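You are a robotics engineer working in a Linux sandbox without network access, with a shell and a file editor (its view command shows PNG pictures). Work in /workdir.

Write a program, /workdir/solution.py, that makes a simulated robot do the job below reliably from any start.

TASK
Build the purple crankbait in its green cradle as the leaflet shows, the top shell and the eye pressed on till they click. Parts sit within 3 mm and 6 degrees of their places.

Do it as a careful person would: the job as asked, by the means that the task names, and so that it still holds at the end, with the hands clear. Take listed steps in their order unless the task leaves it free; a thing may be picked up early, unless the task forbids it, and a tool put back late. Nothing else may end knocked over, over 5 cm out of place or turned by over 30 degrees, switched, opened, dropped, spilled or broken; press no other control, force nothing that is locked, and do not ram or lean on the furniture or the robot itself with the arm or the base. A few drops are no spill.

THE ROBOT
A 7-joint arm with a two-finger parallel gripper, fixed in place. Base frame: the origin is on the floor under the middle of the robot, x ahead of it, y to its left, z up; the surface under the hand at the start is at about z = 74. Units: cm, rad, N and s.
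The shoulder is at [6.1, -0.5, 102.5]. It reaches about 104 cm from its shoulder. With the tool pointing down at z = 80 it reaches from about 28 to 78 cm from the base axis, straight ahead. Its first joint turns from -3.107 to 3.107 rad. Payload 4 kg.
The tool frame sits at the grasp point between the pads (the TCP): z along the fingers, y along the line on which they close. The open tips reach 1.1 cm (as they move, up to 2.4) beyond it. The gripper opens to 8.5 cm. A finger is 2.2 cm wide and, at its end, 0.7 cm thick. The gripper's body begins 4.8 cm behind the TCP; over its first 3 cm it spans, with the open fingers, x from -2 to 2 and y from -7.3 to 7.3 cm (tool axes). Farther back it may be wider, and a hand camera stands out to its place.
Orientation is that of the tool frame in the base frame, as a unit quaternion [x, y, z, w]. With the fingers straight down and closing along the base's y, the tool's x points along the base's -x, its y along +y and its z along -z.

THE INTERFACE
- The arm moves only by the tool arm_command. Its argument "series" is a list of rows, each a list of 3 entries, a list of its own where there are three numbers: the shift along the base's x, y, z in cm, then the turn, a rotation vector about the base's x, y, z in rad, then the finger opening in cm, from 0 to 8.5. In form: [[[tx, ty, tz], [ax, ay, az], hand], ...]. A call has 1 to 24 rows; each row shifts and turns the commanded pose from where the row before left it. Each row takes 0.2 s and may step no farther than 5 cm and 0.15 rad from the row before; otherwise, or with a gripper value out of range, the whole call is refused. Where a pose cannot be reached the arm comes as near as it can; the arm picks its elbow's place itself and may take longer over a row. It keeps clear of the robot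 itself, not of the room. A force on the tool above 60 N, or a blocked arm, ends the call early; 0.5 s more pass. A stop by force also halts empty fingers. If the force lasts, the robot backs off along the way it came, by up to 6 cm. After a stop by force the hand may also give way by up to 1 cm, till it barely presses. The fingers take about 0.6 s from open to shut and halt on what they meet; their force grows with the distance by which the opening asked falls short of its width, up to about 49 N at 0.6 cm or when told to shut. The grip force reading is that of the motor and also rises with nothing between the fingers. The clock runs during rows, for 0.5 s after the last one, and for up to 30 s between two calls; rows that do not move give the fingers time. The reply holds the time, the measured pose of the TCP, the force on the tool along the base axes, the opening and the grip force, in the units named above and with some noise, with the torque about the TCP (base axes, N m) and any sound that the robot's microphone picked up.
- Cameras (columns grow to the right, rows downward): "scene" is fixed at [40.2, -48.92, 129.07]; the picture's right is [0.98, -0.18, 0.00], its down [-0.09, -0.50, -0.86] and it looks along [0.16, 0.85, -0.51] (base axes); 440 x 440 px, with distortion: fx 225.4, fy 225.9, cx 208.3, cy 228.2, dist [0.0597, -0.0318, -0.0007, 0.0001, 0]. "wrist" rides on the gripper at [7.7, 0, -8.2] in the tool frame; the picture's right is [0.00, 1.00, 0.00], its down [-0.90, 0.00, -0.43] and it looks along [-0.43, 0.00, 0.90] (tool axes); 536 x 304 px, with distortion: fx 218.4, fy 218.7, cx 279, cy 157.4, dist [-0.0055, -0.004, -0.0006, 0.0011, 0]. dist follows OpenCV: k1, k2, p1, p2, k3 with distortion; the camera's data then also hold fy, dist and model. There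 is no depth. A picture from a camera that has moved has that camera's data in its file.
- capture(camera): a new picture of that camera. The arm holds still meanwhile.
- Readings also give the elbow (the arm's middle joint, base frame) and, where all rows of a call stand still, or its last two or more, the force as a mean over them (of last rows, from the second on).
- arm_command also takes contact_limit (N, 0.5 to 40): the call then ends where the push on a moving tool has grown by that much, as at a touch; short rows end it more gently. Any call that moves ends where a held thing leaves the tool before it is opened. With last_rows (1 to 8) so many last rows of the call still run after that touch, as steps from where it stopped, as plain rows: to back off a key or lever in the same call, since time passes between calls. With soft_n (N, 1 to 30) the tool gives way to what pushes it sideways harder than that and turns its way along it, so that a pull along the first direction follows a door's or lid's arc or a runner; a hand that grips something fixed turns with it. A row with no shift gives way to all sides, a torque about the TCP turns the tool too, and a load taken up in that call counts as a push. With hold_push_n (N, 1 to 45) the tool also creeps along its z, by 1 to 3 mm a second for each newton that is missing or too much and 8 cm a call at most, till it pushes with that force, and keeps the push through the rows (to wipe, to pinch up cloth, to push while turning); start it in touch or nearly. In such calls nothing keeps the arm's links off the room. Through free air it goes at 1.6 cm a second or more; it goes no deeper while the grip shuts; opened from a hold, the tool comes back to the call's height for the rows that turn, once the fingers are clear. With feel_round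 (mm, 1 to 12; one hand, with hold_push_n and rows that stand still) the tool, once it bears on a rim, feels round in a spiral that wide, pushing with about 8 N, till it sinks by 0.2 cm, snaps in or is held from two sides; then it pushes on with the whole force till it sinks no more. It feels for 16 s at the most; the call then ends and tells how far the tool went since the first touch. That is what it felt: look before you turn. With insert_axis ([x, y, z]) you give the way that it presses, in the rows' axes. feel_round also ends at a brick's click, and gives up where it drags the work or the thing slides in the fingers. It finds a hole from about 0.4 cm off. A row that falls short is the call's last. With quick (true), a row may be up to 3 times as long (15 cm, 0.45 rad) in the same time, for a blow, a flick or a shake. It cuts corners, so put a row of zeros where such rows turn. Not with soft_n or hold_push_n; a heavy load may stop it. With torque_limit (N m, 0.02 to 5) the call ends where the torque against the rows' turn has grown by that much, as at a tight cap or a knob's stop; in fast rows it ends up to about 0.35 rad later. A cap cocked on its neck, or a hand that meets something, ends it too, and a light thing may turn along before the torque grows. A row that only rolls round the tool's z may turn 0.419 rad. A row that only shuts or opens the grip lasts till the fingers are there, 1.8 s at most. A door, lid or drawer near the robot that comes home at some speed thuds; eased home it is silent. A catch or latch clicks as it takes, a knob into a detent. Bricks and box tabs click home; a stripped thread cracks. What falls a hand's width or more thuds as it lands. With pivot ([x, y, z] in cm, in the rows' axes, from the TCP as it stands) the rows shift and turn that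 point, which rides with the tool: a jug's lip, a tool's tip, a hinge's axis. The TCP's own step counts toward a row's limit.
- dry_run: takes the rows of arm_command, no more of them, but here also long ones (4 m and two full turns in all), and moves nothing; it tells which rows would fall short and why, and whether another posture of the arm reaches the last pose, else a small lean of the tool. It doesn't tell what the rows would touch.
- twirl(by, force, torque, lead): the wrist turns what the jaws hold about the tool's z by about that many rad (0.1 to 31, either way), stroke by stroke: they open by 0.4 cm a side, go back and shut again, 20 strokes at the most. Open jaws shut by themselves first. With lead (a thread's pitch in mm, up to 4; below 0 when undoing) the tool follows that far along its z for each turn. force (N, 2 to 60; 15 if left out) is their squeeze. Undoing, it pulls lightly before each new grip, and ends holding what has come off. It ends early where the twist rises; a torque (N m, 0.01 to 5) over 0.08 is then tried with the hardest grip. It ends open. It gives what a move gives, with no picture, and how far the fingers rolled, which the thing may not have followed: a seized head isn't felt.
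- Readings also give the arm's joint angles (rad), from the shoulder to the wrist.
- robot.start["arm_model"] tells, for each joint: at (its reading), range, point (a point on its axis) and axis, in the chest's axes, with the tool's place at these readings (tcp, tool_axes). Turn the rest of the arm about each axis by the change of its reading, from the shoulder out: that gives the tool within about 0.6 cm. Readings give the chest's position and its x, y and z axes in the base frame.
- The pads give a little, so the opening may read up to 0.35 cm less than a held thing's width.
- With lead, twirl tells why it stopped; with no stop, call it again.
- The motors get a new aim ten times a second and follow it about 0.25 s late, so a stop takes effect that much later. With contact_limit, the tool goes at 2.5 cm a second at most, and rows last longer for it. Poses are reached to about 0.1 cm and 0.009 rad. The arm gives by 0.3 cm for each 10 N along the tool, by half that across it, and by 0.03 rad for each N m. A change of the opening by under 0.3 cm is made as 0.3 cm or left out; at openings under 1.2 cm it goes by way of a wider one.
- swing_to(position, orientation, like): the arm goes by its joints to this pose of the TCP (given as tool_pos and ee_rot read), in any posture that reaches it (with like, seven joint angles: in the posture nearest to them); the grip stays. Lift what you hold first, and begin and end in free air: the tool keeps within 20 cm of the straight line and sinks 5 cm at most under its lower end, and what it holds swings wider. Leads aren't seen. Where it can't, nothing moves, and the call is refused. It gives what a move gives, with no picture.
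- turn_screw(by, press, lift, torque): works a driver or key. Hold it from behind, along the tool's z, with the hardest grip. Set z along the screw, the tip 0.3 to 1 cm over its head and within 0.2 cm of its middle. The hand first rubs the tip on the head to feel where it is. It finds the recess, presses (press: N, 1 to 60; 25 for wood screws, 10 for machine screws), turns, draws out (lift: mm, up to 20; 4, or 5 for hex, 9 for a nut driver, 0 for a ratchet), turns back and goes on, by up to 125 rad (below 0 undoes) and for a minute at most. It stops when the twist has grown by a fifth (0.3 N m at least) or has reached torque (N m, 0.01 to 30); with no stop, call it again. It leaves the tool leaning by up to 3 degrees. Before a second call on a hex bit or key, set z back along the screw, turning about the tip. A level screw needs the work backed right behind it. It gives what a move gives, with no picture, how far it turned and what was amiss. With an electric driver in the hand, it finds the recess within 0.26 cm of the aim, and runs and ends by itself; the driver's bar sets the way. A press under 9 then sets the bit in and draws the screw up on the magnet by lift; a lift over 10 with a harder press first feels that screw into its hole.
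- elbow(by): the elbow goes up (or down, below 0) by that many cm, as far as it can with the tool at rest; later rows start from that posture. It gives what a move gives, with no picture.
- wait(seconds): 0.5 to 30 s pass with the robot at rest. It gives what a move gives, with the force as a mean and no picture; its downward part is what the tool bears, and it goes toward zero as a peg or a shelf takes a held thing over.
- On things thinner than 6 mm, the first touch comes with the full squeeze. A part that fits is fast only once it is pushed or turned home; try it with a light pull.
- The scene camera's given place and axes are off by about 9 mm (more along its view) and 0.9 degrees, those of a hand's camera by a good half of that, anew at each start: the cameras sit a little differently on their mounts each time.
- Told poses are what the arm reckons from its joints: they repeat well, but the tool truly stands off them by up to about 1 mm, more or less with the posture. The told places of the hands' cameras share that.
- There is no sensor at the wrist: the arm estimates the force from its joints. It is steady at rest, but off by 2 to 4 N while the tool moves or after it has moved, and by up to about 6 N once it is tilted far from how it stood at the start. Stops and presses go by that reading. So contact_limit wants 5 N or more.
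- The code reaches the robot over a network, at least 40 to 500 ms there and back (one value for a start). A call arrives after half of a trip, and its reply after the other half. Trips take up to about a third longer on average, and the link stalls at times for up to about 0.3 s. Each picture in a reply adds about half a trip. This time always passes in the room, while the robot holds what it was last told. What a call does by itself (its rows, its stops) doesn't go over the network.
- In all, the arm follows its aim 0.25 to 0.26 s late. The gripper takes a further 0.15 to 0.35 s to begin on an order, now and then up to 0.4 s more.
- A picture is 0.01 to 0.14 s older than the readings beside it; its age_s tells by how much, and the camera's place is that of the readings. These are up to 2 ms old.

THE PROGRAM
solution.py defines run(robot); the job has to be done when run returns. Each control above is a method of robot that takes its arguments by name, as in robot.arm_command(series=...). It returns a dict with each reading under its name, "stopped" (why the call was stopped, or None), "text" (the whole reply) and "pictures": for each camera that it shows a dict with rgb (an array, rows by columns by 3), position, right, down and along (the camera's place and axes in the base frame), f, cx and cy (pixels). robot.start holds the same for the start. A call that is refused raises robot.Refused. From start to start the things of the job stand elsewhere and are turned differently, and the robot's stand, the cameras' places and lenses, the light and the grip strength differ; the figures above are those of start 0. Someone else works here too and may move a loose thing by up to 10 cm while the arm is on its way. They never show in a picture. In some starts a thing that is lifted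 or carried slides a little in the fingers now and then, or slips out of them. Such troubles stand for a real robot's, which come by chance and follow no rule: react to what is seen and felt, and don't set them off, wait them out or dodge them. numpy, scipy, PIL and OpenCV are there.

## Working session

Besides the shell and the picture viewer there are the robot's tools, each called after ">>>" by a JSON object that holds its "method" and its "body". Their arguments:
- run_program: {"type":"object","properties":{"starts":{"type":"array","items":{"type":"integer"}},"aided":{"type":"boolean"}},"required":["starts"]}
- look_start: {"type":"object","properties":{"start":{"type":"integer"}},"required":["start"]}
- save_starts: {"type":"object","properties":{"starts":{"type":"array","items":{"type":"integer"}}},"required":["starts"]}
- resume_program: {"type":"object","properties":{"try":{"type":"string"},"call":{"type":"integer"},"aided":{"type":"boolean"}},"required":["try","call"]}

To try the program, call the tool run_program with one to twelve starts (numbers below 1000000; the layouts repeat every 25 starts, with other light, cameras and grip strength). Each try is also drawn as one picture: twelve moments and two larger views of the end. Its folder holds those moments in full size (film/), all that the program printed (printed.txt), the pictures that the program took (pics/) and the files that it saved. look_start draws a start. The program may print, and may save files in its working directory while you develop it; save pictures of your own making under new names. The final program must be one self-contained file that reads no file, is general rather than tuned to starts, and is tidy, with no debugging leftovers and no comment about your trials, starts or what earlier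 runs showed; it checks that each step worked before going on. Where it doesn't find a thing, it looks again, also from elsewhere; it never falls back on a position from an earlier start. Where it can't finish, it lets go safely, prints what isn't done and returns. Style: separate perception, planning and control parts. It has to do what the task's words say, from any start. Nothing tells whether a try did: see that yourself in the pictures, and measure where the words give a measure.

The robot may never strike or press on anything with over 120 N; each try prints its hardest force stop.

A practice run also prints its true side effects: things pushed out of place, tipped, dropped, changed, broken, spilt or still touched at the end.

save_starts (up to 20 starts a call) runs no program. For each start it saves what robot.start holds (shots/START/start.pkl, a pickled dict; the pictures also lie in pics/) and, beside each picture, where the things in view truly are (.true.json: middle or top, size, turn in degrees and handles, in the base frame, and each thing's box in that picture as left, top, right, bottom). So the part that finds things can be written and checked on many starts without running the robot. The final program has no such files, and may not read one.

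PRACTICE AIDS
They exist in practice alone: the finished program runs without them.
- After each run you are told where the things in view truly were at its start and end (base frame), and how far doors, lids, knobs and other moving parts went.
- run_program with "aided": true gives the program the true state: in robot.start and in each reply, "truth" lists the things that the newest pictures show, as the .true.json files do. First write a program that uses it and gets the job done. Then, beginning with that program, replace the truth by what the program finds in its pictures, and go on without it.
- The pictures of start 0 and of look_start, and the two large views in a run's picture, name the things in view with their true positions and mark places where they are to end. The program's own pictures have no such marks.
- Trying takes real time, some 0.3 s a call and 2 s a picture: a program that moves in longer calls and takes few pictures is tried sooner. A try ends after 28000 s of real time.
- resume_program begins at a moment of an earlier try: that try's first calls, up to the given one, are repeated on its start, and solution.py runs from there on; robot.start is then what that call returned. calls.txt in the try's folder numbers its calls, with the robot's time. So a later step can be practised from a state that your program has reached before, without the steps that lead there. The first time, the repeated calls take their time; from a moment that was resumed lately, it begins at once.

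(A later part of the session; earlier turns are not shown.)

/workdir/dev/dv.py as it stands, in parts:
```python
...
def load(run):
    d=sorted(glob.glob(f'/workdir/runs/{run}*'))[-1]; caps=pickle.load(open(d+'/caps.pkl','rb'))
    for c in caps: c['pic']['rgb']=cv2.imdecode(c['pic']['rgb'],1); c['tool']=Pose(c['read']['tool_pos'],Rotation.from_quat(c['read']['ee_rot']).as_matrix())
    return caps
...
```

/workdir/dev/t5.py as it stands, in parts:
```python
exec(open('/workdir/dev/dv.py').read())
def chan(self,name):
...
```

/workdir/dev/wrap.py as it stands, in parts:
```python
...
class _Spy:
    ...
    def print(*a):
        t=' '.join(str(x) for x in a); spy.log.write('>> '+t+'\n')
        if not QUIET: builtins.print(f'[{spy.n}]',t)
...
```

```bash
cd /workdir && cat src/40_kin.py src/60_arm.py src/65_eyes.py
```

```text
# ======================================================================================
# Planning
# ======================================================================================

class Kinematics:
    """The arm's model: what it reaches, and with which joint angles when its elbow is up."""

    def __init__(self, start):
        model = start["arm_model"]
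        chest = Pose(start["chest position"], np.array(start["chest axes"]).T)
        self.at, self.limits = np.array(model["at"]), np.array(model["range"])
        self.points, self.axes = chest(model["point"]), unit(np.array(model["axis"]) @ chest.R.T)
        self.tool = chest * Pose(model["tcp"], np.array(model["tool_axes"]).T)
        self.shoulder = np.r_[self.points[0, :2], self.points[1, 2]]
        self.upper, self.fore = np.linalg.norm(self.points[[3, 5]] - self.points[[1, 3]], axis=1)
        self.hand = np.linalg.norm(self.tool.p - self.points[5])

    def azimuth(self, point):
        return heading(point - self.shoulder)

    def radius(self, point):
        return np.linalg.norm((point - self.shoulder)[:2])

    def place(self, azimuth, radius, z):
        return np.r_[(self.shoulder + radius * direction(azimuth))[:2], z]

    def spare_reach(self, pose):
        """How much farther from the shoulder the wrist could be."""
        return self.upper + self.fore - np.linalg.norm(pose.p - self.hand * pose.R[:, 2] - self.shoulder)

    def polar(self, pose):
        """Azimuth, radius, height, lean (two numbers) and twist, the last three from the arm's plane."""
        azimuth = self.azimuth(pose.p)
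        axes = turn(-Z * azimuth) @ pose.R
        lean = unit(np.cross(-Z, axes[:, 2])) * np.arccos(np.clip(-axes[2, 2], -1, 1))
        return np.r_[azimuth, self.radius(pose.p), pose.p[2], lean[:2], heading(turn(-lean) @ axes[:, 0])]

    def from_polar(self, values):
        return Pose(self.place(*values[:3]), turn(Z * values[0]) @ turn([*values[3:5], 0]) @ hand_axes(values[5]))

    def twist(self, pose):
        return self.polar(pose)[5]

    def forward(self, angles):
        pose = self.tool
        for k in reversed(range(len(angles))):
            R = turn(self.axes[k] * (angles[k] - self.at[k]))
            pose = Pose(self.points[k] - R @ self.points[k], R) * pose
        return pose

    def posture(self, pose):
        """Joint angles for a pose with the elbow as upright as the joints' ranges allow, or None."""
        wrist = pose.p - self.hand * pose.R[:, 2]
        angles = np.array([self.azimuth(wrist), 0.7, 0, 1.2, 0, 1.1, self.twist(pose)])
        for swivel in np.arange(0, 1.3, 0.2) * -np.sign(angles[6]):
            angles[2] = swivel
            angles = self._solve(angles, pose, [0, 1, 3, 4, 5, 6])
            if angles is None:
                return None
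            if np.all((angles > self.limits[:, 0] + 0.15) & (angles < self.limits[:, 1] - 0.15)):
                return angles
        return None

    def _solve(self, angles, pose, free):
        for _ in range(30):
            error = pose.step_to(self.forward(angles))
            if abs(error).max() < 1e-3:
                return angles
            slopes = np.array([(pose.step_to(self.forward(angles + 1e-5 * np.eye(7)[k])) - error) / 1e-5
                               for k in free]).T
            step = -np.linalg.lstsq(slopes, error, rcond=None)[0]
            angles[free] += step * min(1, 0.3 / abs(step).max())
        return None


# ======================================================================================
# Control
# ======================================================================================

class Trouble(Exception):
    """A step did not work out."""


class Dropped(Trouble):
    """The held part has left the fingers."""


class Arm:
    """Moves the tool, keeping track of the commanded pose from which rows count."""

    ROWS_PER_CALL = 24
    SAFE_Z = TABLE + 13

    def __init__(self, robot):
        self.robot = robot
        self.kinematics = Kinematics(robot.start)
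        self.opening = WIDE_OPEN
        self.held_width = None
        self.clicks = 0
        self._read(robot.start)
        self.aim = self.pose

    def _read(self, reply):
        self.pose = Pose(reply["tool_pos"], Rotation.from_quat(reply["ee_rot"]).as_matrix())
        self.force = np.array(reply["contact_force"], float)
        self.gap, self.squeeze = reply["finger_gap"], reply["gripper_force"]
        self.joints = np.array(reply["joint angles"], float)
        self.stopped = reply["stopped"]
        self.clicks += "click" in reply["text"]

    def follow(self, poses, **options):
        """Runs through poses, one for each row. False if a call ended early."""
        for first in range(0, len(poses), self.ROWS_PER_CALL):
            rows, aim = [], self.aim
            for pose in poses[first:first + self.ROWS_PER_CALL]:
                rows.append([(pose.p - aim.p).tolist(), turn_vector(pose.R @ aim.R.T).tolist(), float(self.opening)])
                aim = pose
            self._read(self.robot.arm_command(series=rows, **options))
            self.aim = self.pose if self.stopped else aim
            if self.stopped:
                return False
        return True

    def line(self, target, step):
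        between = self.aim.step_to(target)
        count = int(max(np.linalg.norm(between[:3]) / step, np.linalg.norm(between[3:]) / 0.14)) + 1
        return [self.aim.nudged(between * (k + 1) / count) for k in range(count)]

    def _through_air(self, poses):
        """Follows poses on which nothing should be met, and checks the arrival."""
        target = poses[-1]
        if not self.follow(poses):
            raise Trouble(f"a move was stopped: {self.stopped}")
        if self.pose.distance(target) > 0.4:
            self.follow([target] * 3)
        if self.pose.distance(target) > 0.6 or self.pose.angle(target) > 0.05:
            self.aim = self.pose
            raise Trouble("the arm fell short of a pose")
        self.aim = self.aim.nudged(0.25 * self.aim.step_to(self.pose))

    def move(self, target, step=2.5):
        """A straight move through free air."""
        self._through_air(self.line(target, step))

    def rise(self, z):
        """Goes up to a height, nearer to the shoulder if the reach requires it."""
        if self.pose.p[2] < z - 0.3:
            self.move(self.within_reach(self.aim.shifted(Z * (z - self.aim.p[2]))))

    def within_reach(self, pose):
        inward = -direction(self.kinematics.azimuth(pose.p))
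        for _ in range(200):
            if self.kinematics.spare_reach(pose) > 0.5:
                break
            pose = pose.shifted(0.2 * inward)
        return pose

    def travel(self, target):
        """Goes round the shoulder to a pose, turning the wrist the way that its range allows."""
        start, end = self.kinematics.polar(self.aim), self.kinematics.polar(target)
        start[5] = self.joints[6] + wrap(start[5] - self.joints[6])
        if abs(end[5]) > 2.95 and end[5] * start[5] < 0:
            end[5] -= np.sign(end[5]) * 2 * np.pi
        end[0] = start[0] + wrap(end[0] - start[0])
        for count in range(2, 200):
            speeds = np.minimum(np.minimum(np.arange(count), np.arange(count)[::-1]) + 1, 3)
            poses = [self.within_reach(self.kinematics.from_polar(start + (end - start) * share))
                     for share in np.cumsum(speeds)[:-1] / speeds.sum()] + [target]
            if all(a.distance(b) < 3.5 and a.angle(b) < 0.14 for a, b in zip([self.aim] + poses, poses)):
                break
        self._through_air(poses)

    def swing(self, target):
        """Goes to a high pose by the joints, ending with the elbow up; by rows if that is refused."""
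        angles = self.kinematics.posture(target)
        if angles is not None:
            try:
                self._read(self.robot.swing_to(position=target.p.tolist(), like=angles.tolist(),
                                               orientation=Rotation.from_matrix(target.R).as_quat().tolist()))
                self.aim = self.pose
            except self.robot.Refused:
                pass
        if self.pose.distance(target) > 0.5 or self.pose.angle(target) > 0.05:
            self.travel(target)

    def settle(self, target, tolerance=0.035, tries=5):
        """Aims at a nearby pose again until the fingertips stand within a tolerance of it, seen from above."""
        self.move(target, 1.0)
        tips = Z * tip_reach(self.gap)
        for _ in range(tries):
            if np.linalg.norm((self.pose(tips) - target(tips))[:2]) < tolerance:
                return
            self._through_air([target.shifted(0.15 * Z), target])

    def touch(self, target, limit=6.0, step=0.15):
        """Moves slowly toward a pose. True if something was met on the way."""
        return not self.follow(self.line(target, step), contact_limit=limit)

    def set_fingers(self, opening):
        self.opening = float(np.clip(opening, 0, WIDE_OPEN))
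        self.follow([self.aim] * 3)


class Eyes:
    """Takes the hand camera to where it sees things, and finds them."""

    MOUNT = Pose((7.7, 0, -8.2), turn(-Y * 25.5 * DEG) @ turn(Z * np.pi / 2))

    def __init__(self, robot, arm):
        self.robot, self.arm, self.kinematics = robot, arm, arm.kinematics
        self.mount_error = np.zeros(6)
        self.white = None

    def look(self):
        picture = self.robot.capture(camera="wrist")["pictures"]["wrist"]
        if self.white is None:
            self.white = white_point(picture)
        return View(picture, self.mount_error, self.white, self.arm.pose, self.arm.gap)

    def overview(self, azimuth, radius=46.0):
        """A view of the table from high up."""
        self.arm.rise(self.arm.SAFE_Z)
        self.arm.opening = WIDE_OPEN
        self.arm.swing(Pose(self.kinematics.place(azimuth, radius, TABLE + 27), hand_axes(azimuth, 33 * DEG)))
        return self.look()

    def calibrate(self, cradle, overview):
        azimuth = self.kinematics.azimuth(cradle.p)
        over = self.kinematics.place(azimuth, self.kinematics.radius(cradle.p) - 2, self.arm.SAFE_Z)
        side = direction(azimuth + np.pi / 2)
        views = [overview]
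        for shift, twist, pitch in [(-11, 0, 25), (11, 0, 25), (0, 0, 0), (0, 120, 0), (0, -120, 0)]:
            self.arm.swing(Pose(over + shift * side, hand_axes(azimuth + twist * DEG, pitch * DEG)))
            views.append(self.look())
        self.mount_error, fit = calibrate_mount(views, cradle)
        return fit
```

```bash
cd /workdir && cat dev/x6.py dev/wrap.py dev/dv.py dev/mont.py
```

```text
def grip_at(x,z,width,yaw=0,pitch=0):
    R=hand_axes(yaw,pitch); return Pose(np.array([x,0,z])-R[:,2]*tip_reach(width),R)
def tr(*names):
    T=SPY.truth; T=T['things'] if isinstance(T,dict) else T
    for t in T or []:
        if any(n in t['name'] for n in names): print('   T',t['name'],t['centre'],t['yaw'],t['tilt'],t['foot_top_z'])
def run(robot):
    arm=Arm(robot); eyes=Eyes(robot,arm); K=arm.kinematics
    p=robot.start['pictures']['scene']; g=CRADLE.guesses(View(p,white=white_point(p)),(35,0),80)[0][1]
    az=K.azimuth(g.p)
    v=eyes.overview(az,46); f=CRADLE.candidates(v,g.p,25)[0]
    cr=eyes.calibrate(f.pose,v).pose; print('CAL',eyes.mount_error.round(4).tolist(),show(cr))
    v=eyes.overview(az-0.5,52); board=BOARD.candidates(v,K.place(az-.5,62,74),30)[0].pose
    v=eyes.overview(az+0.5,58); sh=OPEN_SHELL.candidates(v,K.place(az+.5,65,74),30)[0].pose; top=TOP_SHELL.candidates(v,K.place(az+.5,65,74),30)[0].pose
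    def chk(v): print('   mount',Eyes.MOUNT.step_to(v.tool.inverse()*v.told)[:3])
    def flip(a,b,x,z,w): return min((grip_at(x,z,w,y) for y in (0,np.pi)),key=lambda G:max(abs(K.twist(a*G)),abs(K.twist(b*G))))
    def pick(thing,pose,rel,dest,x,z,w,op,sq):
        G=flip(pose*rel,dest,x,z,w); arm.rise(86); arm.set_fingers(op)
        t=pose*rel*G; arm.swing(t.shifted(Z*(86-t.p[2]))); arm.move(t.shifted(Z*3.5-3*t.R[:,0]))
        v=eyes.look(); f=thing.fit([v],pose); chk(v); print('pick',show(f.pose),round(f.share,2))
        t=f.pose*rel*G; arm.move(t.shifted(Z*3)); arm.settle(t); arm.set_fingers(w-sq); print('   gap',arm.gap,arm.squeeze,arm.force)
        H=arm.pose.inverse()*f.pose*rel
        arm.move(arm.aim.shifted(Z*1.5),0.5); arm.move(arm.aim.shifted(Z*4)); 
        arm.travel((dest*H.inverse()).shifted(Z*5)); t=dest*H.inverse(); arm.move(t.shifted(Z*3.2-2*t.R[:,0]))
        return f.pose,H
    sh,H=pick(OPEN_SHELL,sh,Pose(),cr*SHELL_IN_CRADLE,-1.6,-0.55,5.1,7,0.6)
    v=eyes.look(); f=OPEN_SHELL.fit([v],arm.pose*H); print('inhand',H.step_to(arm.pose.inverse()*f.pose),f.share); H=arm.pose.inverse()*f.pose
    v.hide(f.pose(SHELL_DOME*[1,1,-1])); f=CRADLE.fit([v],cr); print('cradle',cr.step_to(f.pose),f.share,f.count)
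    t=f.pose*SHELL_IN_CRADLE*H.inverse(); arm.move(t.shifted(Z*1.2)); print('touch',arm.touch(t.shifted(-Z*.6)),arm.pose.p-t.p); arm.set_fingers(6.2); arm.move(arm.aim.shifted(Z*4))
    v=eyes.look(); sh=OPEN_SHELL.fit([v],cr*SHELL_IN_CRADLE).pose; c=fit_pose([v],CRADLE_EDGES,cr,STANDING,3); print('seated',(c.pose*SHELL_IN_CRADLE).step_to(sh)); tr('cradle','open')
    Q=np.pi/2
    jobs=[('ballast',Pose.level(x,5,2.65,Q),Pose.level(*p,0),0,-.2,1.1) for x,p in zip((-6,-1),BALLAST_POCKETS)]
    jobs+=[('rattle',Pose.level(x,-7.2,2.5,Q),Pose.level(*p,0),0,-.2,1.2) for x,p in zip((-6,-1,4),BALL_POCKETS)]
    jobs+=[('swivel',Pose.level(x,-2.6,2.55,Q),Pose.level(*p[:2],0,p[2]),0,-.2,.9) for x,p in zip((-6,-1,4),SWIVEL_POCKETS)]
    jobs+=[('lip',Pose.level(5.5,3,3.2,Q),LIP_SLOT*Pose((.12,0,0)),3.7,.6,.3)]
    for name,home,seat,x,z,w in jobs:
        board,H=pick(BOARD,board,home,sh*seat,x,z,w,w+1.3,0.35)
        v=eyes.look(); f=OPEN_SHELL.fit([v],sh,.3,STANDING); print(name,'shell',sh.step_to(f.pose),round(f.share,2),f.count); sh=f.pose
        t=sh*seat*H.inverse(); arm.move(t.shifted(Z*2.5)); arm.settle(t.shifted(Z*.85)); print('   touch',arm.touch(t.shifted(-Z*.5),5),arm.pose.p-t.p); arm.set_fingers(arm.gap+.45); arm.move(arm.aim.shifted(Z*3.5))
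        v=eyes.look(); print('   want',(sh*seat).p)
    tr('ball','swivel','lip')
    top,H=pick(TOP_SHELL,top,Pose(),sh,-1.6,.15,5.1,7,0.6)
    v=eyes.look(); f=TOP_SHELL.fit([v],arm.pose*H); print('inhand',H.step_to(arm.pose.inverse()*f.pose),f.share); H=arm.pose.inverse()*f.pose
    v.hide(f.pose(SHELL_DOME)); f=OPEN_SHELL.fit([v],sh,.3,STANDING); print('shell',sh.step_to(f.pose),f.share,f.count)
    t=sh*H.inverse(); arm.move(t.shifted(Z*3)); arm.settle(t.shifted(Z*1.2)); print('touch',arm.touch(t.shifted(-Z*.6)),arm.pose.p-t.p,arm.clicks); eyes.look()
    for k in range(6): arm.follow([arm.aim.shifted(-Z*.3)]); print('   ',arm.pose.p-t.p,arm.force,arm.clicks)
    arm.follow([arm.pose]); arm.set_fingers(6.2); arm.move(arm.aim.shifted(Z*4)); v=eyes.look(); f=TOP_SHELL.fit([v],sh); print('top',sh.step_to(f.pose),f.share); tr('shell')
    seat=Pose((*EYE_HOLE,1.4))
    board,H=pick(BOARD,board,Pose.level(8,-5,2.3,Q),sh*seat,0,.1,1.3,2.6,0.6); eyes.look(); tr('eye'); print((arm.pose*H).p)
    t=sh*seat*H.inverse(); arm.settle(t.shifted(Z*.85)); print('touch',arm.touch(t.shifted(-Z*.6)),arm.pose.p-t.p,arm.clicks); eyes.look()
    for k in range(5): arm.follow([arm.aim.shifted(-Z*.3)]); print('   ',arm.pose.p-t.p,arm.force,arm.clicks)
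    arm.follow([arm.pose]); arm.set_fingers(2.2); arm.move(arm.aim.shifted(Z*4)); eyes.look(); tr('eye')


import pickle as _pickle, traceback as _tb
np.set_printoptions(suppress=True, precision=3, linewidth=170)
def show(p): return '%s y%.2f p%.2f r%.2f'%(np.round(p.p,3),p.yaw/DEG,np.arcsin(p.R[2,0])/DEG,np.arcsin(p.R[2,1])/DEG)
class _Spy:
    def __init__(s, robot):
        s._r=robot; s.start=robot.start; s.Refused=robot.Refused; s.caps=[]; s.last=robot.start; s.n=0; s.log=open('log.txt','w'); s.truth=robot.start.get('truth')
    def __getattr__(s, name):
        f=getattr(s._r,name)
        def g(**kw):
            try: r=f(**kw)
            except s._r.Refused as e:
                s.log.write(f'   REFUSED {name} {e}\n'); print('REFUSED',name,e); raise
            s.n+=1
            if name=='capture':
                p=dict(r['pictures'][kw['camera']]); p['rgb']=cv2.imencode('.png',np.asarray(p['rgb']))[1]
                s.truth=r.get('truth')
                s.caps.append(dict(n=s.n,cam=kw['camera'],pic=p,truth=r.get('truth'),read={k:v for k,v in s.last.items() if k not in('pictures','truth','text')}))
                s.log.write(f'{s.n} capture #{len(s.caps)-1}\n')
            elif 'tool_pos' in r:
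                s.last=r
                known=('time_s','tool_pos','ee_rot','contact_force','moment','finger_gap','gripper_force','joint','elbow','chest')
                extra=[l for l in r['text'].split('\n') if not l.startswith(known)]
                o={k:v for k,v in kw.items() if k not in('series','like','position','orientation')}
                if 'series' in kw: o['d']=np.round(np.sum([x[0] for x in kw['series']],0),2).tolist(); o['g']=round(kw['series'][-1][2],2)
                s.log.write(f"{s.n} {name[:5]} t{r['time_s']} {o} p{r['tool_pos']} F{r['contact_force']} gap {r['finger_gap']}/{r['gripper_force']} q3 {r['joint angles'][2]} q7 {r['joint angles'][6]} {' | '.join(x[:130] for x in extra)}\n")
            s.log.flush()
            return r
        return g
_run=run
def run(robot):
    global print, SPY
    SPY=spy=_Spy(robot)
    import builtins
    def print(*a):
        t=' '.join(str(x) for x in a); spy.log.write('>> '+t+'\n')
        if not QUIET: builtins.print(f'[{spy.n}]',t)
    try: _run(spy)
    except Exception: builtins.print(_tb.format_exc()); spy.log.write('>> CRASH '+_tb.format_exc())
    finally: _pickle.dump(spy.caps,open('caps.pkl','wb')); spy.log.close()
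QUIET=False
import glob,pickle,json,sys
for _f in sorted(glob.glob('/workdir/src/*.py')): exec(compile(open(_f).read(),_f,'exec'))
np.set_printoptions(suppress=True,precision=3,linewidth=170)
def show(p): return '%s yaw %.2f pitch %.2f roll %.2f'%(np.round(p.p,3),p.yaw/DEG,np.arcsin(p.R[2,0])/DEG,np.arcsin(p.R[2,1])/DEG)
def draw(view,items,sc=3,mask=True):
    im=view.rgb.clip(0,255).astype(np.uint8).copy()
    if mask: im[view.clear==0,2]=np.minimum(im[view.clear==0,2].astype(int)+50,255)
    im=cv2.resize(im,None,fx=sc,fy=sc,interpolation=cv2.INTER_CUBIC)
    for edges,pose in items:
        for e in edges:
            for u in view.project(pose(e.seen_from(pose.inverse()(view.camera.p))[0])):
                cv2.circle(im,tuple(np.round(((u.clip(-999,999)+.5)*sc-.5)*8).astype(int).tolist()),8,(255,0,0),-1,cv2.LINE_AA,3)
    return np.ascontiguousarray(im[...,::-1])
def load(run):
    d=sorted(glob.glob(f'/workdir/runs/{run}*'))[-1]; caps=pickle.load(open(d+'/caps.pkl','rb'))
    for c in caps: c['pic']['rgb']=cv2.imdecode(c['pic']['rgb'],1); c['tool']=Pose(c['read']['tool_pos'],Rotation.from_quat(c['read']['ee_rot']).as_matrix())
    return caps
def mkview(c,e=np.zeros(6),w=np.ones(3)): return View(c['pic'],np.array(e),w,c['tool'],c['read']['finger_gap'])
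import sys,cv2,numpy as np
# usage: mont.py out cols scale rot files...
out,cols,sc,rot=sys.argv[1],int(sys.argv[2]),float(sys.argv[3]),int(sys.argv[4])
ims=[cv2.imread(f) for f in sys.argv[5:]]
ims=[cv2.resize(np.rot90(i,rot),None,fx=sc,fy=sc,interpolation=cv2.INTER_CUBIC if sc>1 else cv2.INTER_AREA) for i in ims]
h=max(i.shape[0] for i in ims); w=max(i.shape[1] for i in ims)
W=np.zeros((h*((len(ims)+cols-1)//cols),w*cols,3),np.uint8)
for k,(i,f) in enumerate(zip(ims,sys.argv[5:])):
    i=i.copy(); cv2.putText(i,f.split('/')[-1][:-4],(2,12),0,0.4,(0,255,255),1)
    W[k//cols*h:k//cols*h+i.shape[0],k%cols*w:k%cols*w+i.shape[1]]=i
cv2.imwrite(out,W)
```

```bash
cd /workdir; ls runs/008_start21 runs/008_start21/pics | head -100; cut -c1-220 runs/008_start21/log.txt | tail -75
```

```text
runs/008_start21:
calls.txt
caps.pkl
film
film.png
log.txt
pics
printed.txt
solution.py

runs/008_start21/pics:
000_scene.json
000_scene.png
000_wrist.json
000_wrist.png
003_wrist.json
003_wrist.png
005_wrist.json
005_wrist.png
008_wrist.json
008_wrist.png
010_wrist.json
010_wrist.png
013_wrist.json
013_wrist.png
016_wrist.json
016_wrist.png
019_wrist.json
019_wrist.png
021_wrist.json
021_wrist.png
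026_wrist.json
026_wrist.png
039_wrist.json
039_wrist.png
045_wrist.json
045_wrist.png
051_wrist.json
051_wrist.png
061_wrist.json
061_wrist.png
074_wrist.json
074_wrist.png
081_wrist.json
081_wrist.png
090_wrist.json
090_wrist.png
097_wrist.json
097_wrist.png
104_wrist.json
104_wrist.png
116_wrist.json
116_wrist.png
123_wrist.json
123_wrist.png
129_wrist.json
129_wrist.png
143_wrist.json
143_wrist.png
150_wrist.json
150_wrist.png
156_wrist.json
156_wrist.png
166_wrist.json
166_wrist.png
172_wrist.json
172_wrist.png
178_wrist.json
178_wrist.png
190_wrist.json
190_wrist.png
196_wrist.json
196_wrist.png
202_wrist.json
202_wrist.png
210_wrist.json
210_wrist.png
217_wrist.json
217_wrist.png
222_wrist.json
222_wrist.png
231_wrist.json
231_wrist.png
239_wrist.json
239_wrist.png
244_wrist.json
244_wrist.png
253_wrist.json
253_wrist.png
259_wrist.json
259_wrist.png
264_wrist.json
264_wrist.png
273_wrist.json
273_wrist.png
277_wrist.json
277_wrist.png
288_wrist.json
288_wrist.png
293_wrist.json
231 arm_c t380.3 {'d': [0.01, -0.01, -3.01], 'g': 7.0} p[67.64, 25.16, 77.84] F[-1.6, 0.0, -0.2] gap 7.0/0.0 q3 -0.016 q7 1.108 
232 arm_c t382.0 {'d': [0.0, 0.0, 0.0], 'g': 4.5} p[67.61, 25.19, 77.93] F[0.2, 1.9, 2.3] gap 5.13/27.0 q3 -0.017 q7 1.108 mean force: [-0.16, 1.51, 1.02]
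>>    gap 5.13 27.0 [0.2 1.9 2.3]
233 arm_c t383.2 {'d': [0.0, 0.0, 1.5], 'g': 4.5} p[67.63, 25.24, 79.43] F[-1.4, 0.2, -2.5] gap 5.13/27.3 q3 -0.019 q7 1.108 
234 arm_c t384.3 {'d': [0.0, 0.0, 4.0], 'g': 4.5} p[67.6, 25.1, 83.36] F[-0.3, 0.6, -1.4] gap 5.13/27.6 q3 -0.023 q7 1.11 
235 arm_c t387.3 {'d': [-11.19, -28.6, 1.08], 'g': 4.5} p[56.46, -3.46, 84.49] F[-1.7, 0.0, -1.6] gap 5.13/27.7 q3 0.045 q7 1.208 
236 arm_c t388.4 {'d': [-0.89, -1.79, -1.81], 'g': 4.5} p[55.53, -5.21, 82.6] F[-1.0, 2.3, -1.4] gap 5.13/28.1 q3 0.04 q7 1.244 
237 capture #39
>> inhand [ 0.041 -0.038  0.068  0.116 -0.     0.008] 0.6593886462882096
>> shell [-0.012 -0.055 -0.097  0.    -0.    -0.003] 0.8070175438596491 57
238 arm_c t389.6 {'d': [1.19, 1.69, -0.26], 'g': 4.5} p[56.76, -3.61, 82.46] F[-0.6, -1.2, -1.1] gap 5.13/27.3 q3 0.019 q7 1.239 
239 arm_c t390.6 {'d': [-0.01, 0.02, -1.82], 'g': 4.5} p[56.71, -3.53, 80.63] F[-1.3, -0.6, -1.8] gap 5.13/27.1 q3 0.016 q7 1.243 
240 arm_c t392.9 {'contact_limit': 6.0, 'd': [0.01, -0.0, -1.81], 'g': 4.5} p[56.79, -3.55, 79.93] F[-1.5, -0.1, -0.9] gap 5.13/27.9 q3 0.01 q7 1.246 stopped in row 8: the force on the tool changed by as much as was aske
>> touch True [ 0.056 -0.016  0.555] 0
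241 capture #40
242 arm_c t394.0 {'d': [0.0, 0.0, -0.3], 'g': 4.5} p[56.77, -3.5, 79.7] F[-2.1, -0.5, -1.7] gap 5.13/27.6 q3 0.01 q7 1.246 
>>     [0.036 0.034 0.325] [-2.1 -0.5 -1.7] 0
243 arm_c t394.9 {'d': [0.0, 0.0, -0.3], 'g': 4.5} p[56.79, -3.51, 79.65] F[-3.3, -0.5, 2.7] gap 5.13/27.6 q3 0.012 q7 1.244 
>>     [0.056 0.024 0.275] [-3.3 -0.5  2.7] 0
244 arm_c t395.8 {'d': [0.0, 0.0, -0.3], 'g': 4.5} p[56.84, -3.54, 79.62] F[-4.8, 0.0, 9.9] gap 5.13/27.6 q3 0.01 q7 1.244 
>>     [ 0.106 -0.006  0.245] [-4.8  0.   9.9] 0
245 arm_c t396.6 {'d': [0.0, 0.0, -0.3], 'g': 4.5} p[56.83, -3.54, 79.6] F[-4.5, 0.2, 13.2] gap 5.13/27.2 q3 0.01 q7 1.244 
>>     [ 0.096 -0.006  0.225] [-4.5  0.2 13.2] 0
246 arm_c t397.5 {'d': [0.0, 0.0, -0.3], 'g': 4.5} p[56.83, -3.54, 79.58] F[-6.2, 0.2, 18.1] gap 5.13/27.3 q3 0.009 q7 1.246 
>>     [ 0.096 -0.006  0.205] [-6.2  0.2 18.1] 0
247 arm_c t398.3 {'d': [0.0, 0.0, -0.3], 'g': 4.5} p[56.77, -3.45, 79.16] F[-4.7, 3.0, 17.5] gap 5.17/29.2 q3 0.005 q7 1.251 
>>     [ 0.036  0.084 -0.215] [-4.7  3.  17.5] 0
248 arm_c t399.2 {'d': [-0.02, 0.1, 1.03], 'g': 4.5} p[56.7, -3.46, 79.18] F[-0.1, 1.6, 0.1] gap 5.17/28.4 q3 0.005 q7 1.25 
249 arm_c t400.7 {'d': [0.0, 0.0, 0.0], 'g': 6.2} p[56.7, -3.45, 79.18] F[-0.5, 2.5, -0.3] gap 6.2/0.0 q3 0.005 q7 1.25 mean force: [-0.32, 2.3, -0.34]
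250 arm_c t401.8 {'d': [0.0, -0.0, 4.0], 'g': 6.2} p[56.72, -3.41, 83.21] F[-0.3, 0.3, -1.0] gap 6.16/0.0 q3 0.002 q7 1.239 
251 capture #41
>> top [-0.082 -0.1    0.05   0.088 -0.016 -0.   ] 0.7078651685393258
>>    T open lure shell [55.9, -4.7, 76.7] -116.0 0 [75.8, 77.7]
>>    T top lure shell [55.9, -4.7, 78.0] -116.0 0 [77.3, 78.7]
>>    T shell board [62.7, 23.9, 75.3] -93.0 0 [74.0, 76.6]
252 arm_c t403.1 {'d': [0.0, -0.0, 2.83], 'g': 6.2} p[56.74, -3.41, 86.02] F[-0.4, -0.6, 1.2] gap 6.2/0.1 q3 0.0 q7 1.234 
253 arm_c t404.8 {'d': [0.0, 0.0, 0.0], 'g': 2.6} p[56.75, -3.41, 86.0] F[-0.4, -0.6, 1.2] gap 2.55/0.1 q3 0.0 q7 1.234 mean force: [-0.51, -0.62, 1.24]
254 swing t407.3 {} p[51.78, -42.11, 85.91] F[-1.4, 0.0, -0.2] gap 2.55/0.0 q3 -0.003 q7 0.892 
255 arm_c t408.4 {'d': [-2.93, -0.4, -3.68], 'g': 2.6} p[48.9, -42.45, 82.39] F[-0.4, 0.8, 0.3] gap 2.55/0.1 q3 -0.002 q7 0.922 
256 capture #42
>>    mount [0.024 0.04  0.059]
>> pick [ 55.616 -33.406  73.909] y-81.69 p0.08 r-0.06 0.79
257 arm_c t409.7 {'d': [2.96, 0.46, -0.55], 'g': 2.6} p[51.87, -42.01, 81.74] F[0.9, 0.1, -1.0] gap 2.55/0.1 q3 0.003 q7 0.883 
258 arm_c t411.1 {'d': [-0.01, -0.01, -3.0], 'g': 2.6} p[51.84, -42.01, 78.73] F[-0.7, 1.9, -1.5] gap 2.55/0.1 q3 0.002 q7 0.883 
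259 arm_c t412.8 {'d': [0.0, 0.0, 0.0], 'g': 0.7} p[51.84, -42.01, 78.77] F[-0.7, 1.9, -1.3] gap 1.28/23.3 q3 0.002 q7 0.883 mean force: [-0.68, 1.87, -1.33]
>>    gap 1.28 23.3 [-0.7  1.9 -1.3]
260 arm_c t414.3 {'d': [0.0, 0.0, 1.5], 'g': 0.7} p[51.86, -42.07, 80.33] F[-0.8, -0.2, -1.3] gap 1.28/23.6 q3 0.002 q7 0.885 
261 arm_c t415.5 {'d': [0.0, 0.0, 4.0], 'g': 0.7} p[51.83, -42.0, 84.28] F[0.4, 1.1, 0.6] gap 1.28/23.6 q3 0.002 q7 0.885 
262 arm_c t419.8 {'d': [6.86, 42.58, 1.89], 'g': 0.7} p[58.74, 0.55, 86.23] F[-1.6, -0.5, -1.1] gap 1.28/23.4 q3 0.552 q7 -1.693 
263 arm_c t420.8 {'d': [0.87, 1.8, -1.81], 'g': 0.7} p[59.56, 2.39, 84.38] F[-1.7, 1.9, 0.1] gap 1.28/23.8 q3 0.536 q7 -1.714 
264 capture #43
>>    T crankbait eye [59.6, 2.3, 82.0] 154.0 0 [81.4, 82.5]
>> [59.562  2.422 81.836]
265 arm_c t422.5 {'d': [-0.87, -1.81, -2.37], 'g': 0.7} p[58.65, 0.55, 81.99] F[0.0, 0.8, -1.1] gap 1.28/24.0 q3 0.517 q7 -1.658 
266 arm_c t423.6 {'d': [0.01, -0.0, 0.0], 'g': 0.7} p[58.64, 0.57, 82.02] F[-0.8, 0.6, -1.0] gap 1.28/23.4 q3 0.518 q7 -1.658 
267 arm_c t424.7 {'d': [0.01, -0.01, -0.01], 'g': 0.7} p[58.71, 0.62, 81.97] F[0.3, -0.5, -0.4] gap 1.28/24.0 q3 0.518 q7 -1.658 
268 arm_c t425.7 {'d': [-0.0, -0.02, 0.01], 'g': 0.7} p[58.71, 0.59, 82.01] F[-0.5, 2.0, -1.4] gap 1.28/23.8 q3 0.522 q7 -1.665 
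269 arm_c t427.5 {'contact_limit': 6.0, 'd': [-0.0, -0.01, -1.45], 'g': 0.7} p[58.76, 0.58, 81.72] F[1.4, -0.1, -0.1] gap 1.28/23.7 q3 0.52 q7 -1.665 stopped in row 6: the force on the tool changed by as much as was aske
>> touch True [0.063 0.034 0.574] 0
270 capture #44
271 arm_c t428.6 {'d': [0.0, 0.0, -0.3], 'g': 0.7} p[58.79, 0.59, 81.71] F[-0.7, 0.0, 5.0] gap 1.28/23.5 q3 0.52 q7 -1.663 
>>     [0.093 0.044 0.564] [-0.7  0.   5. ] 0
272 arm_c t429.5 {'d': [0.0, 0.0, -0.3], 'g': 0.7} p[58.79, 0.59, 81.68] F[-1.1, 0.6, 9.4] gap 1.28/23.7 q3 0.518 q7 -1.662 
>>     [0.093 0.044 0.534] [-1.1  0.6  9.4] 0
273 arm_c t430.4 {'d': [0.0, 0.0, -0.3], 'g': 0.7} p[58.78, 0.6, 81.62] F[-3.7, 0.3, 13.2] gap 1.28/24.0 q3 0.517 q7 -1.662 
>>     [0.083 0.054 0.474] [-3.7  0.3 13.2] 0
274 arm_c t431.2 {'d': [0.0, 0.0, -0.3], 'g': 0.7} p[58.85, 0.65, 81.57] F[-4.4, 1.0, 17.7] gap 1.28/24.1 q3 0.517 q7 -1.66 
>>     [0.153 0.104 0.424] [-4.4  1.  17.7] 0
275 arm_c t432.1 {'d': [0.0, 0.0, -0.3], 'g': 0.7} p[58.91, 0.74, 81.02] F[-2.1, 2.5, 14.3] gap 1.28/24.1 q3 0.513 q7 -1.66 
>>     [ 0.213  0.194 -0.126] [-2.1  2.5 14.3] 0
276 arm_c t432.9 {'d': [0.15, 0.16, 0.8], 'g': 0.7} p[58.87, 0.71, 81.13] F[-1.5, -0.5, 1.7] gap 1.28/23.9 q3 0.51 q7 -1.655 
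277 arm_c t434.6 {'d': [0.0, 0.0, 0.0], 'g': 2.2} p[58.89, 0.71, 81.1] F[-0.7, 1.2, 2.9] gap 2.16/0.0 q3 0.511 q7 -1.656 mean force: [-1.07, 0.56, 2.76]
278 arm_c t435.7 {'d': [0.0, -0.0, 4.0], 'g': 2.2} p[58.88, 0.74, 84.99] F[-2.0, 0.5, -2.6] gap 2.16/0.1 q3 0.538 q7 -1.682 
279 capture #45
>>    T crankbait eye [58.6, 0.6, 78.8] 119.0 0 [78.3, 79.3]
```

View /workdir/start0/pics/000_scene.png

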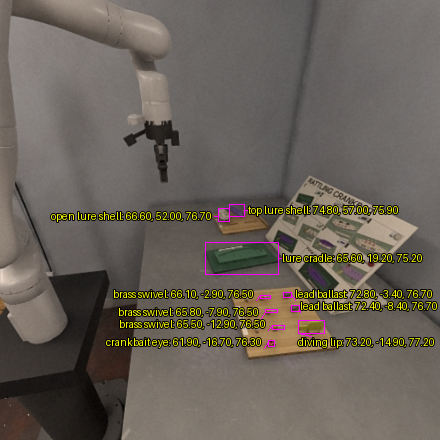

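```bash
cd /workdir && mkdir -p /tmp/v && cat > dev/crop.py <<'EOF'
import sys
exec(open('/workdir/dev/dv.py').read())
# usage: crop.py run out cols scale x0 x1 y0 y1 idx...
run,out,cols,sc=sys.argv[1],sys.argv[2],int(sys.argv[3]),float(sys.argv[4])
x0,x1,y0,y1=map(int,sys.argv[5:9])
caps=load(run)
idx=[]
for a in sys.argv[9:]:
    if ':' in a: idx+=list(range(len(caps)))[slice(*[int(x) if x else None for x in a.split(':')])]
    else: idx.append(int(a))
ims=[]
for k in idx:
    im=cv2.resize(caps[k]['pic']['rgb'][y0:y1,x0:x1,::-1],None,fx=sc,fy=sc,interpolation=cv2.INTER_CUBIC if sc>1 else cv2.INTER_AREA).copy()
    cv2.putText(im,'#%d'%k,(2,14),0,0.5,(0,255,255),1); ims.append(im)
h=max(i.shape[0] for i in ims); w=max(i.shape[1] for i in ims)
W=np.zeros((h*((len(ims)+cols-1)//cols),w*cols,3),np.uint8)
for k,i in enumerate(ims): W[k//cols*h:k//cols*h+i.shape[0],k%cols*w:k%cols*w+i.shape[1]]=i
cv2.imwrite(out,W)
EOF
python dev/crop.py 008_start21 /tmp/v/a.png 3 1 0 536 0 304 8 9 10 11 12 13 38 39 40 41 43 44
python dev/crop.py 008_start21 /tmp/v/b.png 4 3 210 350 130 250 11 12 17 18 26 27 30 33 35 36 42 43
```

```text
(no output)
```

View /tmp/v/a.png

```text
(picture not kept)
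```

View /tmp/v/b.png

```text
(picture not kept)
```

```bash
cd /workdir && cat > /tmp/q.py <<'EOF'
exec(open('/workdir/dev/dv.py').read())
caps=load('008_start21')
T=caps[11]['truth']; print(type(T)); print(json.dumps(T)[:2500])
for k in range(11,46):
    T=caps[k]['truth']; T=T['things'] if isinstance(T,dict) else T
    s=[]
    for t in T or []:
        if any(n in t['name'] for n in('swivel','ballast','lip','eye')) and (t['centre'][1]>-20 or k==11): s.append('%s %s y%s t%s %s'%(t['name'].split()[-1][:4],t['centre'],t['yaw'],t['tilt'],t['foot_top_z']))
    print(k,' | '.join(s))
EOF
python /tmp/q.py
```

```text
<class 'list'>
[{"name": "lure cradle", "centre": [55.7, -4.8, 75.2], "size": [25.0, 13.0, 2.4], "yaw": -116.0, "tilt": 0, "foot_top_z": [74.0, 76.4]}, {"name": "open lure shell", "centre": [55.8, -4.8, 76.8], "size": [17.0, 5.2, 1.9], "yaw": -116.0, "tilt": 0, "foot_top_z": [75.8, 77.7]}, {"name": "rattle ball", "centre": [47.7, -28.6, 76.5], "size": [1.2, 1.2, 1.2], "yaw": 8.0, "tilt": 0, "foot_top_z": [75.9, 77.1]}, {"name": "lead ballast", "centre": [59.8, -26.8, 76.7], "size": [2.0, 1.1, 1.1], "yaw": 8.0, "tilt": 0, "foot_top_z": [76.1, 77.2]}, {"name": "lead ballast", "centre": [60.5, -31.7, 76.7], "size": [2.0, 1.1, 1.1], "yaw": 8.0, "tilt": 0, "foot_top_z": [76.1, 77.2]}, {"name": "brass swivel", "centre": [53.2, -27.8, 76.5], "size": [3.1, 1.0, 0.9], "yaw": 8.0, "tilt": 0, "foot_top_z": [76.1, 77.0]}, {"name": "brass swivel", "centre": [53.9, -32.7, 76.5], "size": [3.1, 1.0, 0.9], "yaw": 8.0, "tilt": 0, "foot_top_z": [76.1, 77.0]}, {"name": "brass swivel", "centre": [54.6, -37.7, 76.5], "size": [3.1, 1.0, 0.9], "yaw": 8.0, "tilt": 0, "foot_top_z": [76.1, 77.0]}, {"name": "diving lip", "centre": [62.6, -38.0, 77.2], "size": [6.4, 0.3, 4.0], "yaw": 8.0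, "tilt": 0, "foot_top_z": [75.2, 79.2]}, {"name": "top lure shell", "centre": [67.7, 23.6, 76.5], "size": [17.0, 5.2, 1.4], "yaw": -93.0, "tilt": 0, "foot_top_z": [75.8, 77.2]}, {"name": "crankbait eye", "centre": [51.9, -42.1, 76.3], "size": [1.3, 1.3, 1.1], "yaw": -82.0, "tilt": 0, "foot_top_z": [75.8, 76.9]}, {"name": "fittings board", "centre": [55.7, -33.5, 75.2], "size": [20.0, 22.0, 2.4], "yaw": -82.0, "tilt": 0, "foot_top_z": [74.0, 76.4]}, {"name": "crankbait leaflet", "centre": [85.3, -13.0, 87.3], "size": [42.0, 19.3, 26.5], "yaw": -94.0, "tilt": 0, "foot_top_z": [74.0, 100.5]}]
11 ball [59.8, -26.8, 76.7] y8.0 t0 [76.1, 77.2] | ball [60.5, -31.7, 76.7] y8.0 t0 [76.1, 77.2] | swiv [53.2, -27.8, 76.5] y8.0 t0 [76.1, 77.0] | swiv [53.9, -32.7, 76.5] y8.0 t0 [76.1, 77.0] | swiv [54.6, -37.7, 76.5] y8.0 t0 [76.1, 77.0] | lip [62.6, -38.0, 77.2] y8.0 t0 [75.2, 79.2] | eye [51.9, -42.1, 76.3] y-82.0 t0 [75.8, 76.9]
12 ball [57.0, 0.6, 80.4] y-116.0 t0 [79.8, 80.9]
13 ball [56.3, -1.1, 77.2] y-116.0 t13 [76.5, 77.8]
14 
15 ball [55.1, -3.6, 80.4] y-116.0 t1 [79.8, 81.0]
16 ball [56.3, -1.2, 77.2] y-116.0 t15 [76.5, 77.9] | ball [54.4, -5.5, 77.2] y-116.0 t15 [76.5, 77.9]
17 
18 ball [56.3, -1.2, 77.2] y-116.0 t15 [76.5, 77.9] | ball [54.4, -5.5, 77.2] y-116.0 t15 [76.5, 77.9]
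19 ball [56.3, -1.2, 77.2] y-116.0 t15 [76.5, 77.9] | ball [54.3, -5.5, 77.2] y-116.0 t15 [76.5, 77.9]
20 
21 ball [56.3, -1.2, 77.2] y-116.0 t15 [76.5, 77.9] | ball [54.3, -5.5, 77.2] y-116.0 t15 [76.5, 77.9]
22 ball [56.3, -1.2, 77.2] y-116.0 t15 [76.5, 77.9] | ball [54.3, -5.5, 77.2] y-116.0 t15 [76.5, 77.9]
23 
24 ball [56.3, -1.2, 77.2] y-116.0 t15 [76.5, 77.9] | ball [54.3, -5.5, 77.2] y-116.0 t15 [76.5, 77.9]
25 ball [54.3, -5.5, 77.2] y-116.0 t15 [76.5, 77.9]
26 
27 ball [56.3, -1.2, 77.2] y-116.0 t15 [76.5, 77.9] | swiv [58.8, 0.8, 80.5] y64.0 t0 [80.0, 80.9]
28 ball [54.3, -5.5, 77.2] y-116.0 t15 [76.5, 77.9] | swiv [59.6, 2.6, 77.2] y64.0 t15 [76.6, 77.7]
29 
30 ball [56.3, -1.2, 77.2] y-116.0 t15 [76.5, 77.9] | ball [54.3, -5.5, 77.2] y-116.0 t15 [76.5, 77.9] | swiv [59.6, 2.6, 77.2] y64.0 t15 [76.6, 77.7] | swiv [52.4, -1.9, 80.5] y154.0 t0 [80.0, 80.9]
31 ball [56.3, -1.1, 77.2] y-116.0 t15 [76.5, 77.9] | ball [54.3, -5.5, 77.2] y-116.0 t15 [76.5, 77.9] | swiv [59.6, 2.5, 77.2] y64.0 t15 [76.6, 77.7] | swiv [54.2, -2.9, 77.2] y153.0 t15 [76.6, 77.7]
32 
33 ball [56.3, -1.1, 77.2] y-116.0 t15 [76.5, 77.9] | ball [54.3, -5.5, 77.2] y-116.0 t15 [76.5, 77.9] | swiv [59.6, 2.5, 77.2] y64.0 t15 [76.6, 77.7] | swiv [53.2, -10.4, 80.5] y-116.0 t1 [80.1, 81.0]
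34 ball [56.3, -1.1, 77.2] y-116.0 t15 [76.5, 77.9] | ball [54.3, -5.6, 77.2] y-116.0 t15 [76.5, 77.9] | swiv [59.6, 2.5, 77.2] y64.0 t15 [76.6, 77.7] | swiv [54.2, -2.9, 77.2] y153.0 t15 [76.6, 77.7] | swiv [52.3, -12.2, 77.2] y-116.0 t15 [76.6, 77.7]
35 
36 ball [56.3, -1.1, 77.2] y-116.0 t15 [76.5, 77.9] | ball [54.3, -5.6, 77.2] y-116.0 t15 [76.5, 77.9] | swiv [59.6, 2.5, 77.2] y64.0 t15 [76.6, 77.7] | swiv [54.2, -2.9, 77.2] y153.0 t15 [76.6, 77.7] | lip [57.4, 1.7, 80.5] y109.0 t1 [78.5, 82.6]
37 ball [54.3, -5.6, 77.2] y-116.0 t15 [76.5, 77.9] | swiv [59.6, 2.5, 77.2] y64.0 t15 [76.6, 77.7] | swiv [54.2, -2.9, 77.2] y153.0 t15 [76.6, 77.7] | lip [56.8, 3.4, 77.2] y109.0 t0 [75.2, 79.2]
38 lip [56.8, 3.4, 77.2] y109.0 t0 [75.2, 79.2]
39 swiv [59.6, 2.5, 77.2] y64.0 t15 [76.6, 77.7] | swiv [54.2, -2.9, 77.2] y153.0 t15 [76.6, 77.7] | lip [56.8, 3.4, 77.2] y109.0 t0 [75.2, 79.2]
40 swiv [59.6, 2.5, 77.2] y64.0 t15 [76.6, 77.7] | lip [56.7, 3.7, 77.2] y108.0 t6 [75.2, 79.2]
41 swiv [59.7, 2.5, 77.2] y65.0 t15 [76.6, 77.7] | swiv [54.4, -2.7, 77.2] y151.0 t45 [76.5, 77.9] | lip [56.7, 3.9, 77.2] y109.0 t0 [75.2, 79.2]
42 lip [56.7, 3.9, 77.2] y109.0 t0 [75.2, 79.2]
43 swiv [59.7, 2.5, 77.2] y65.0 t15 [76.6, 77.7] | swiv [54.4, -2.7, 77.2] y151.0 t45 [76.5, 77.9] | lip [56.7, 3.9, 77.2] y109.0 t0 [75.2, 79.2] | eye [59.6, 2.3, 82.0] y154.0 t0 [81.4, 82.5]
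44 swiv [59.7, 2.5, 77.2] y65.0 t15 [76.6, 77.7] | swiv [54.4, -2.7, 77.2] y151.0 t45 [76.5, 77.9] | lip [56.7, 3.9, 77.2] y109.0 t0 [75.2, 79.2] | eye [58.8, 0.5, 79.3] y154.0 t0 [78.7, 79.8]
45 swiv [59.6, 2.4, 77.2] y64.0 t15 [76.6, 77.7] | swiv [54.3, -2.9, 77.2] y152.0 t45 [76.5, 77.9] | lip [56.5, 3.8, 77.2] y108.0 t3 [75.2, 79.2] | eye [58.6, 0.6, 78.8] y119.0 t0 [78.3, 79.3]
```

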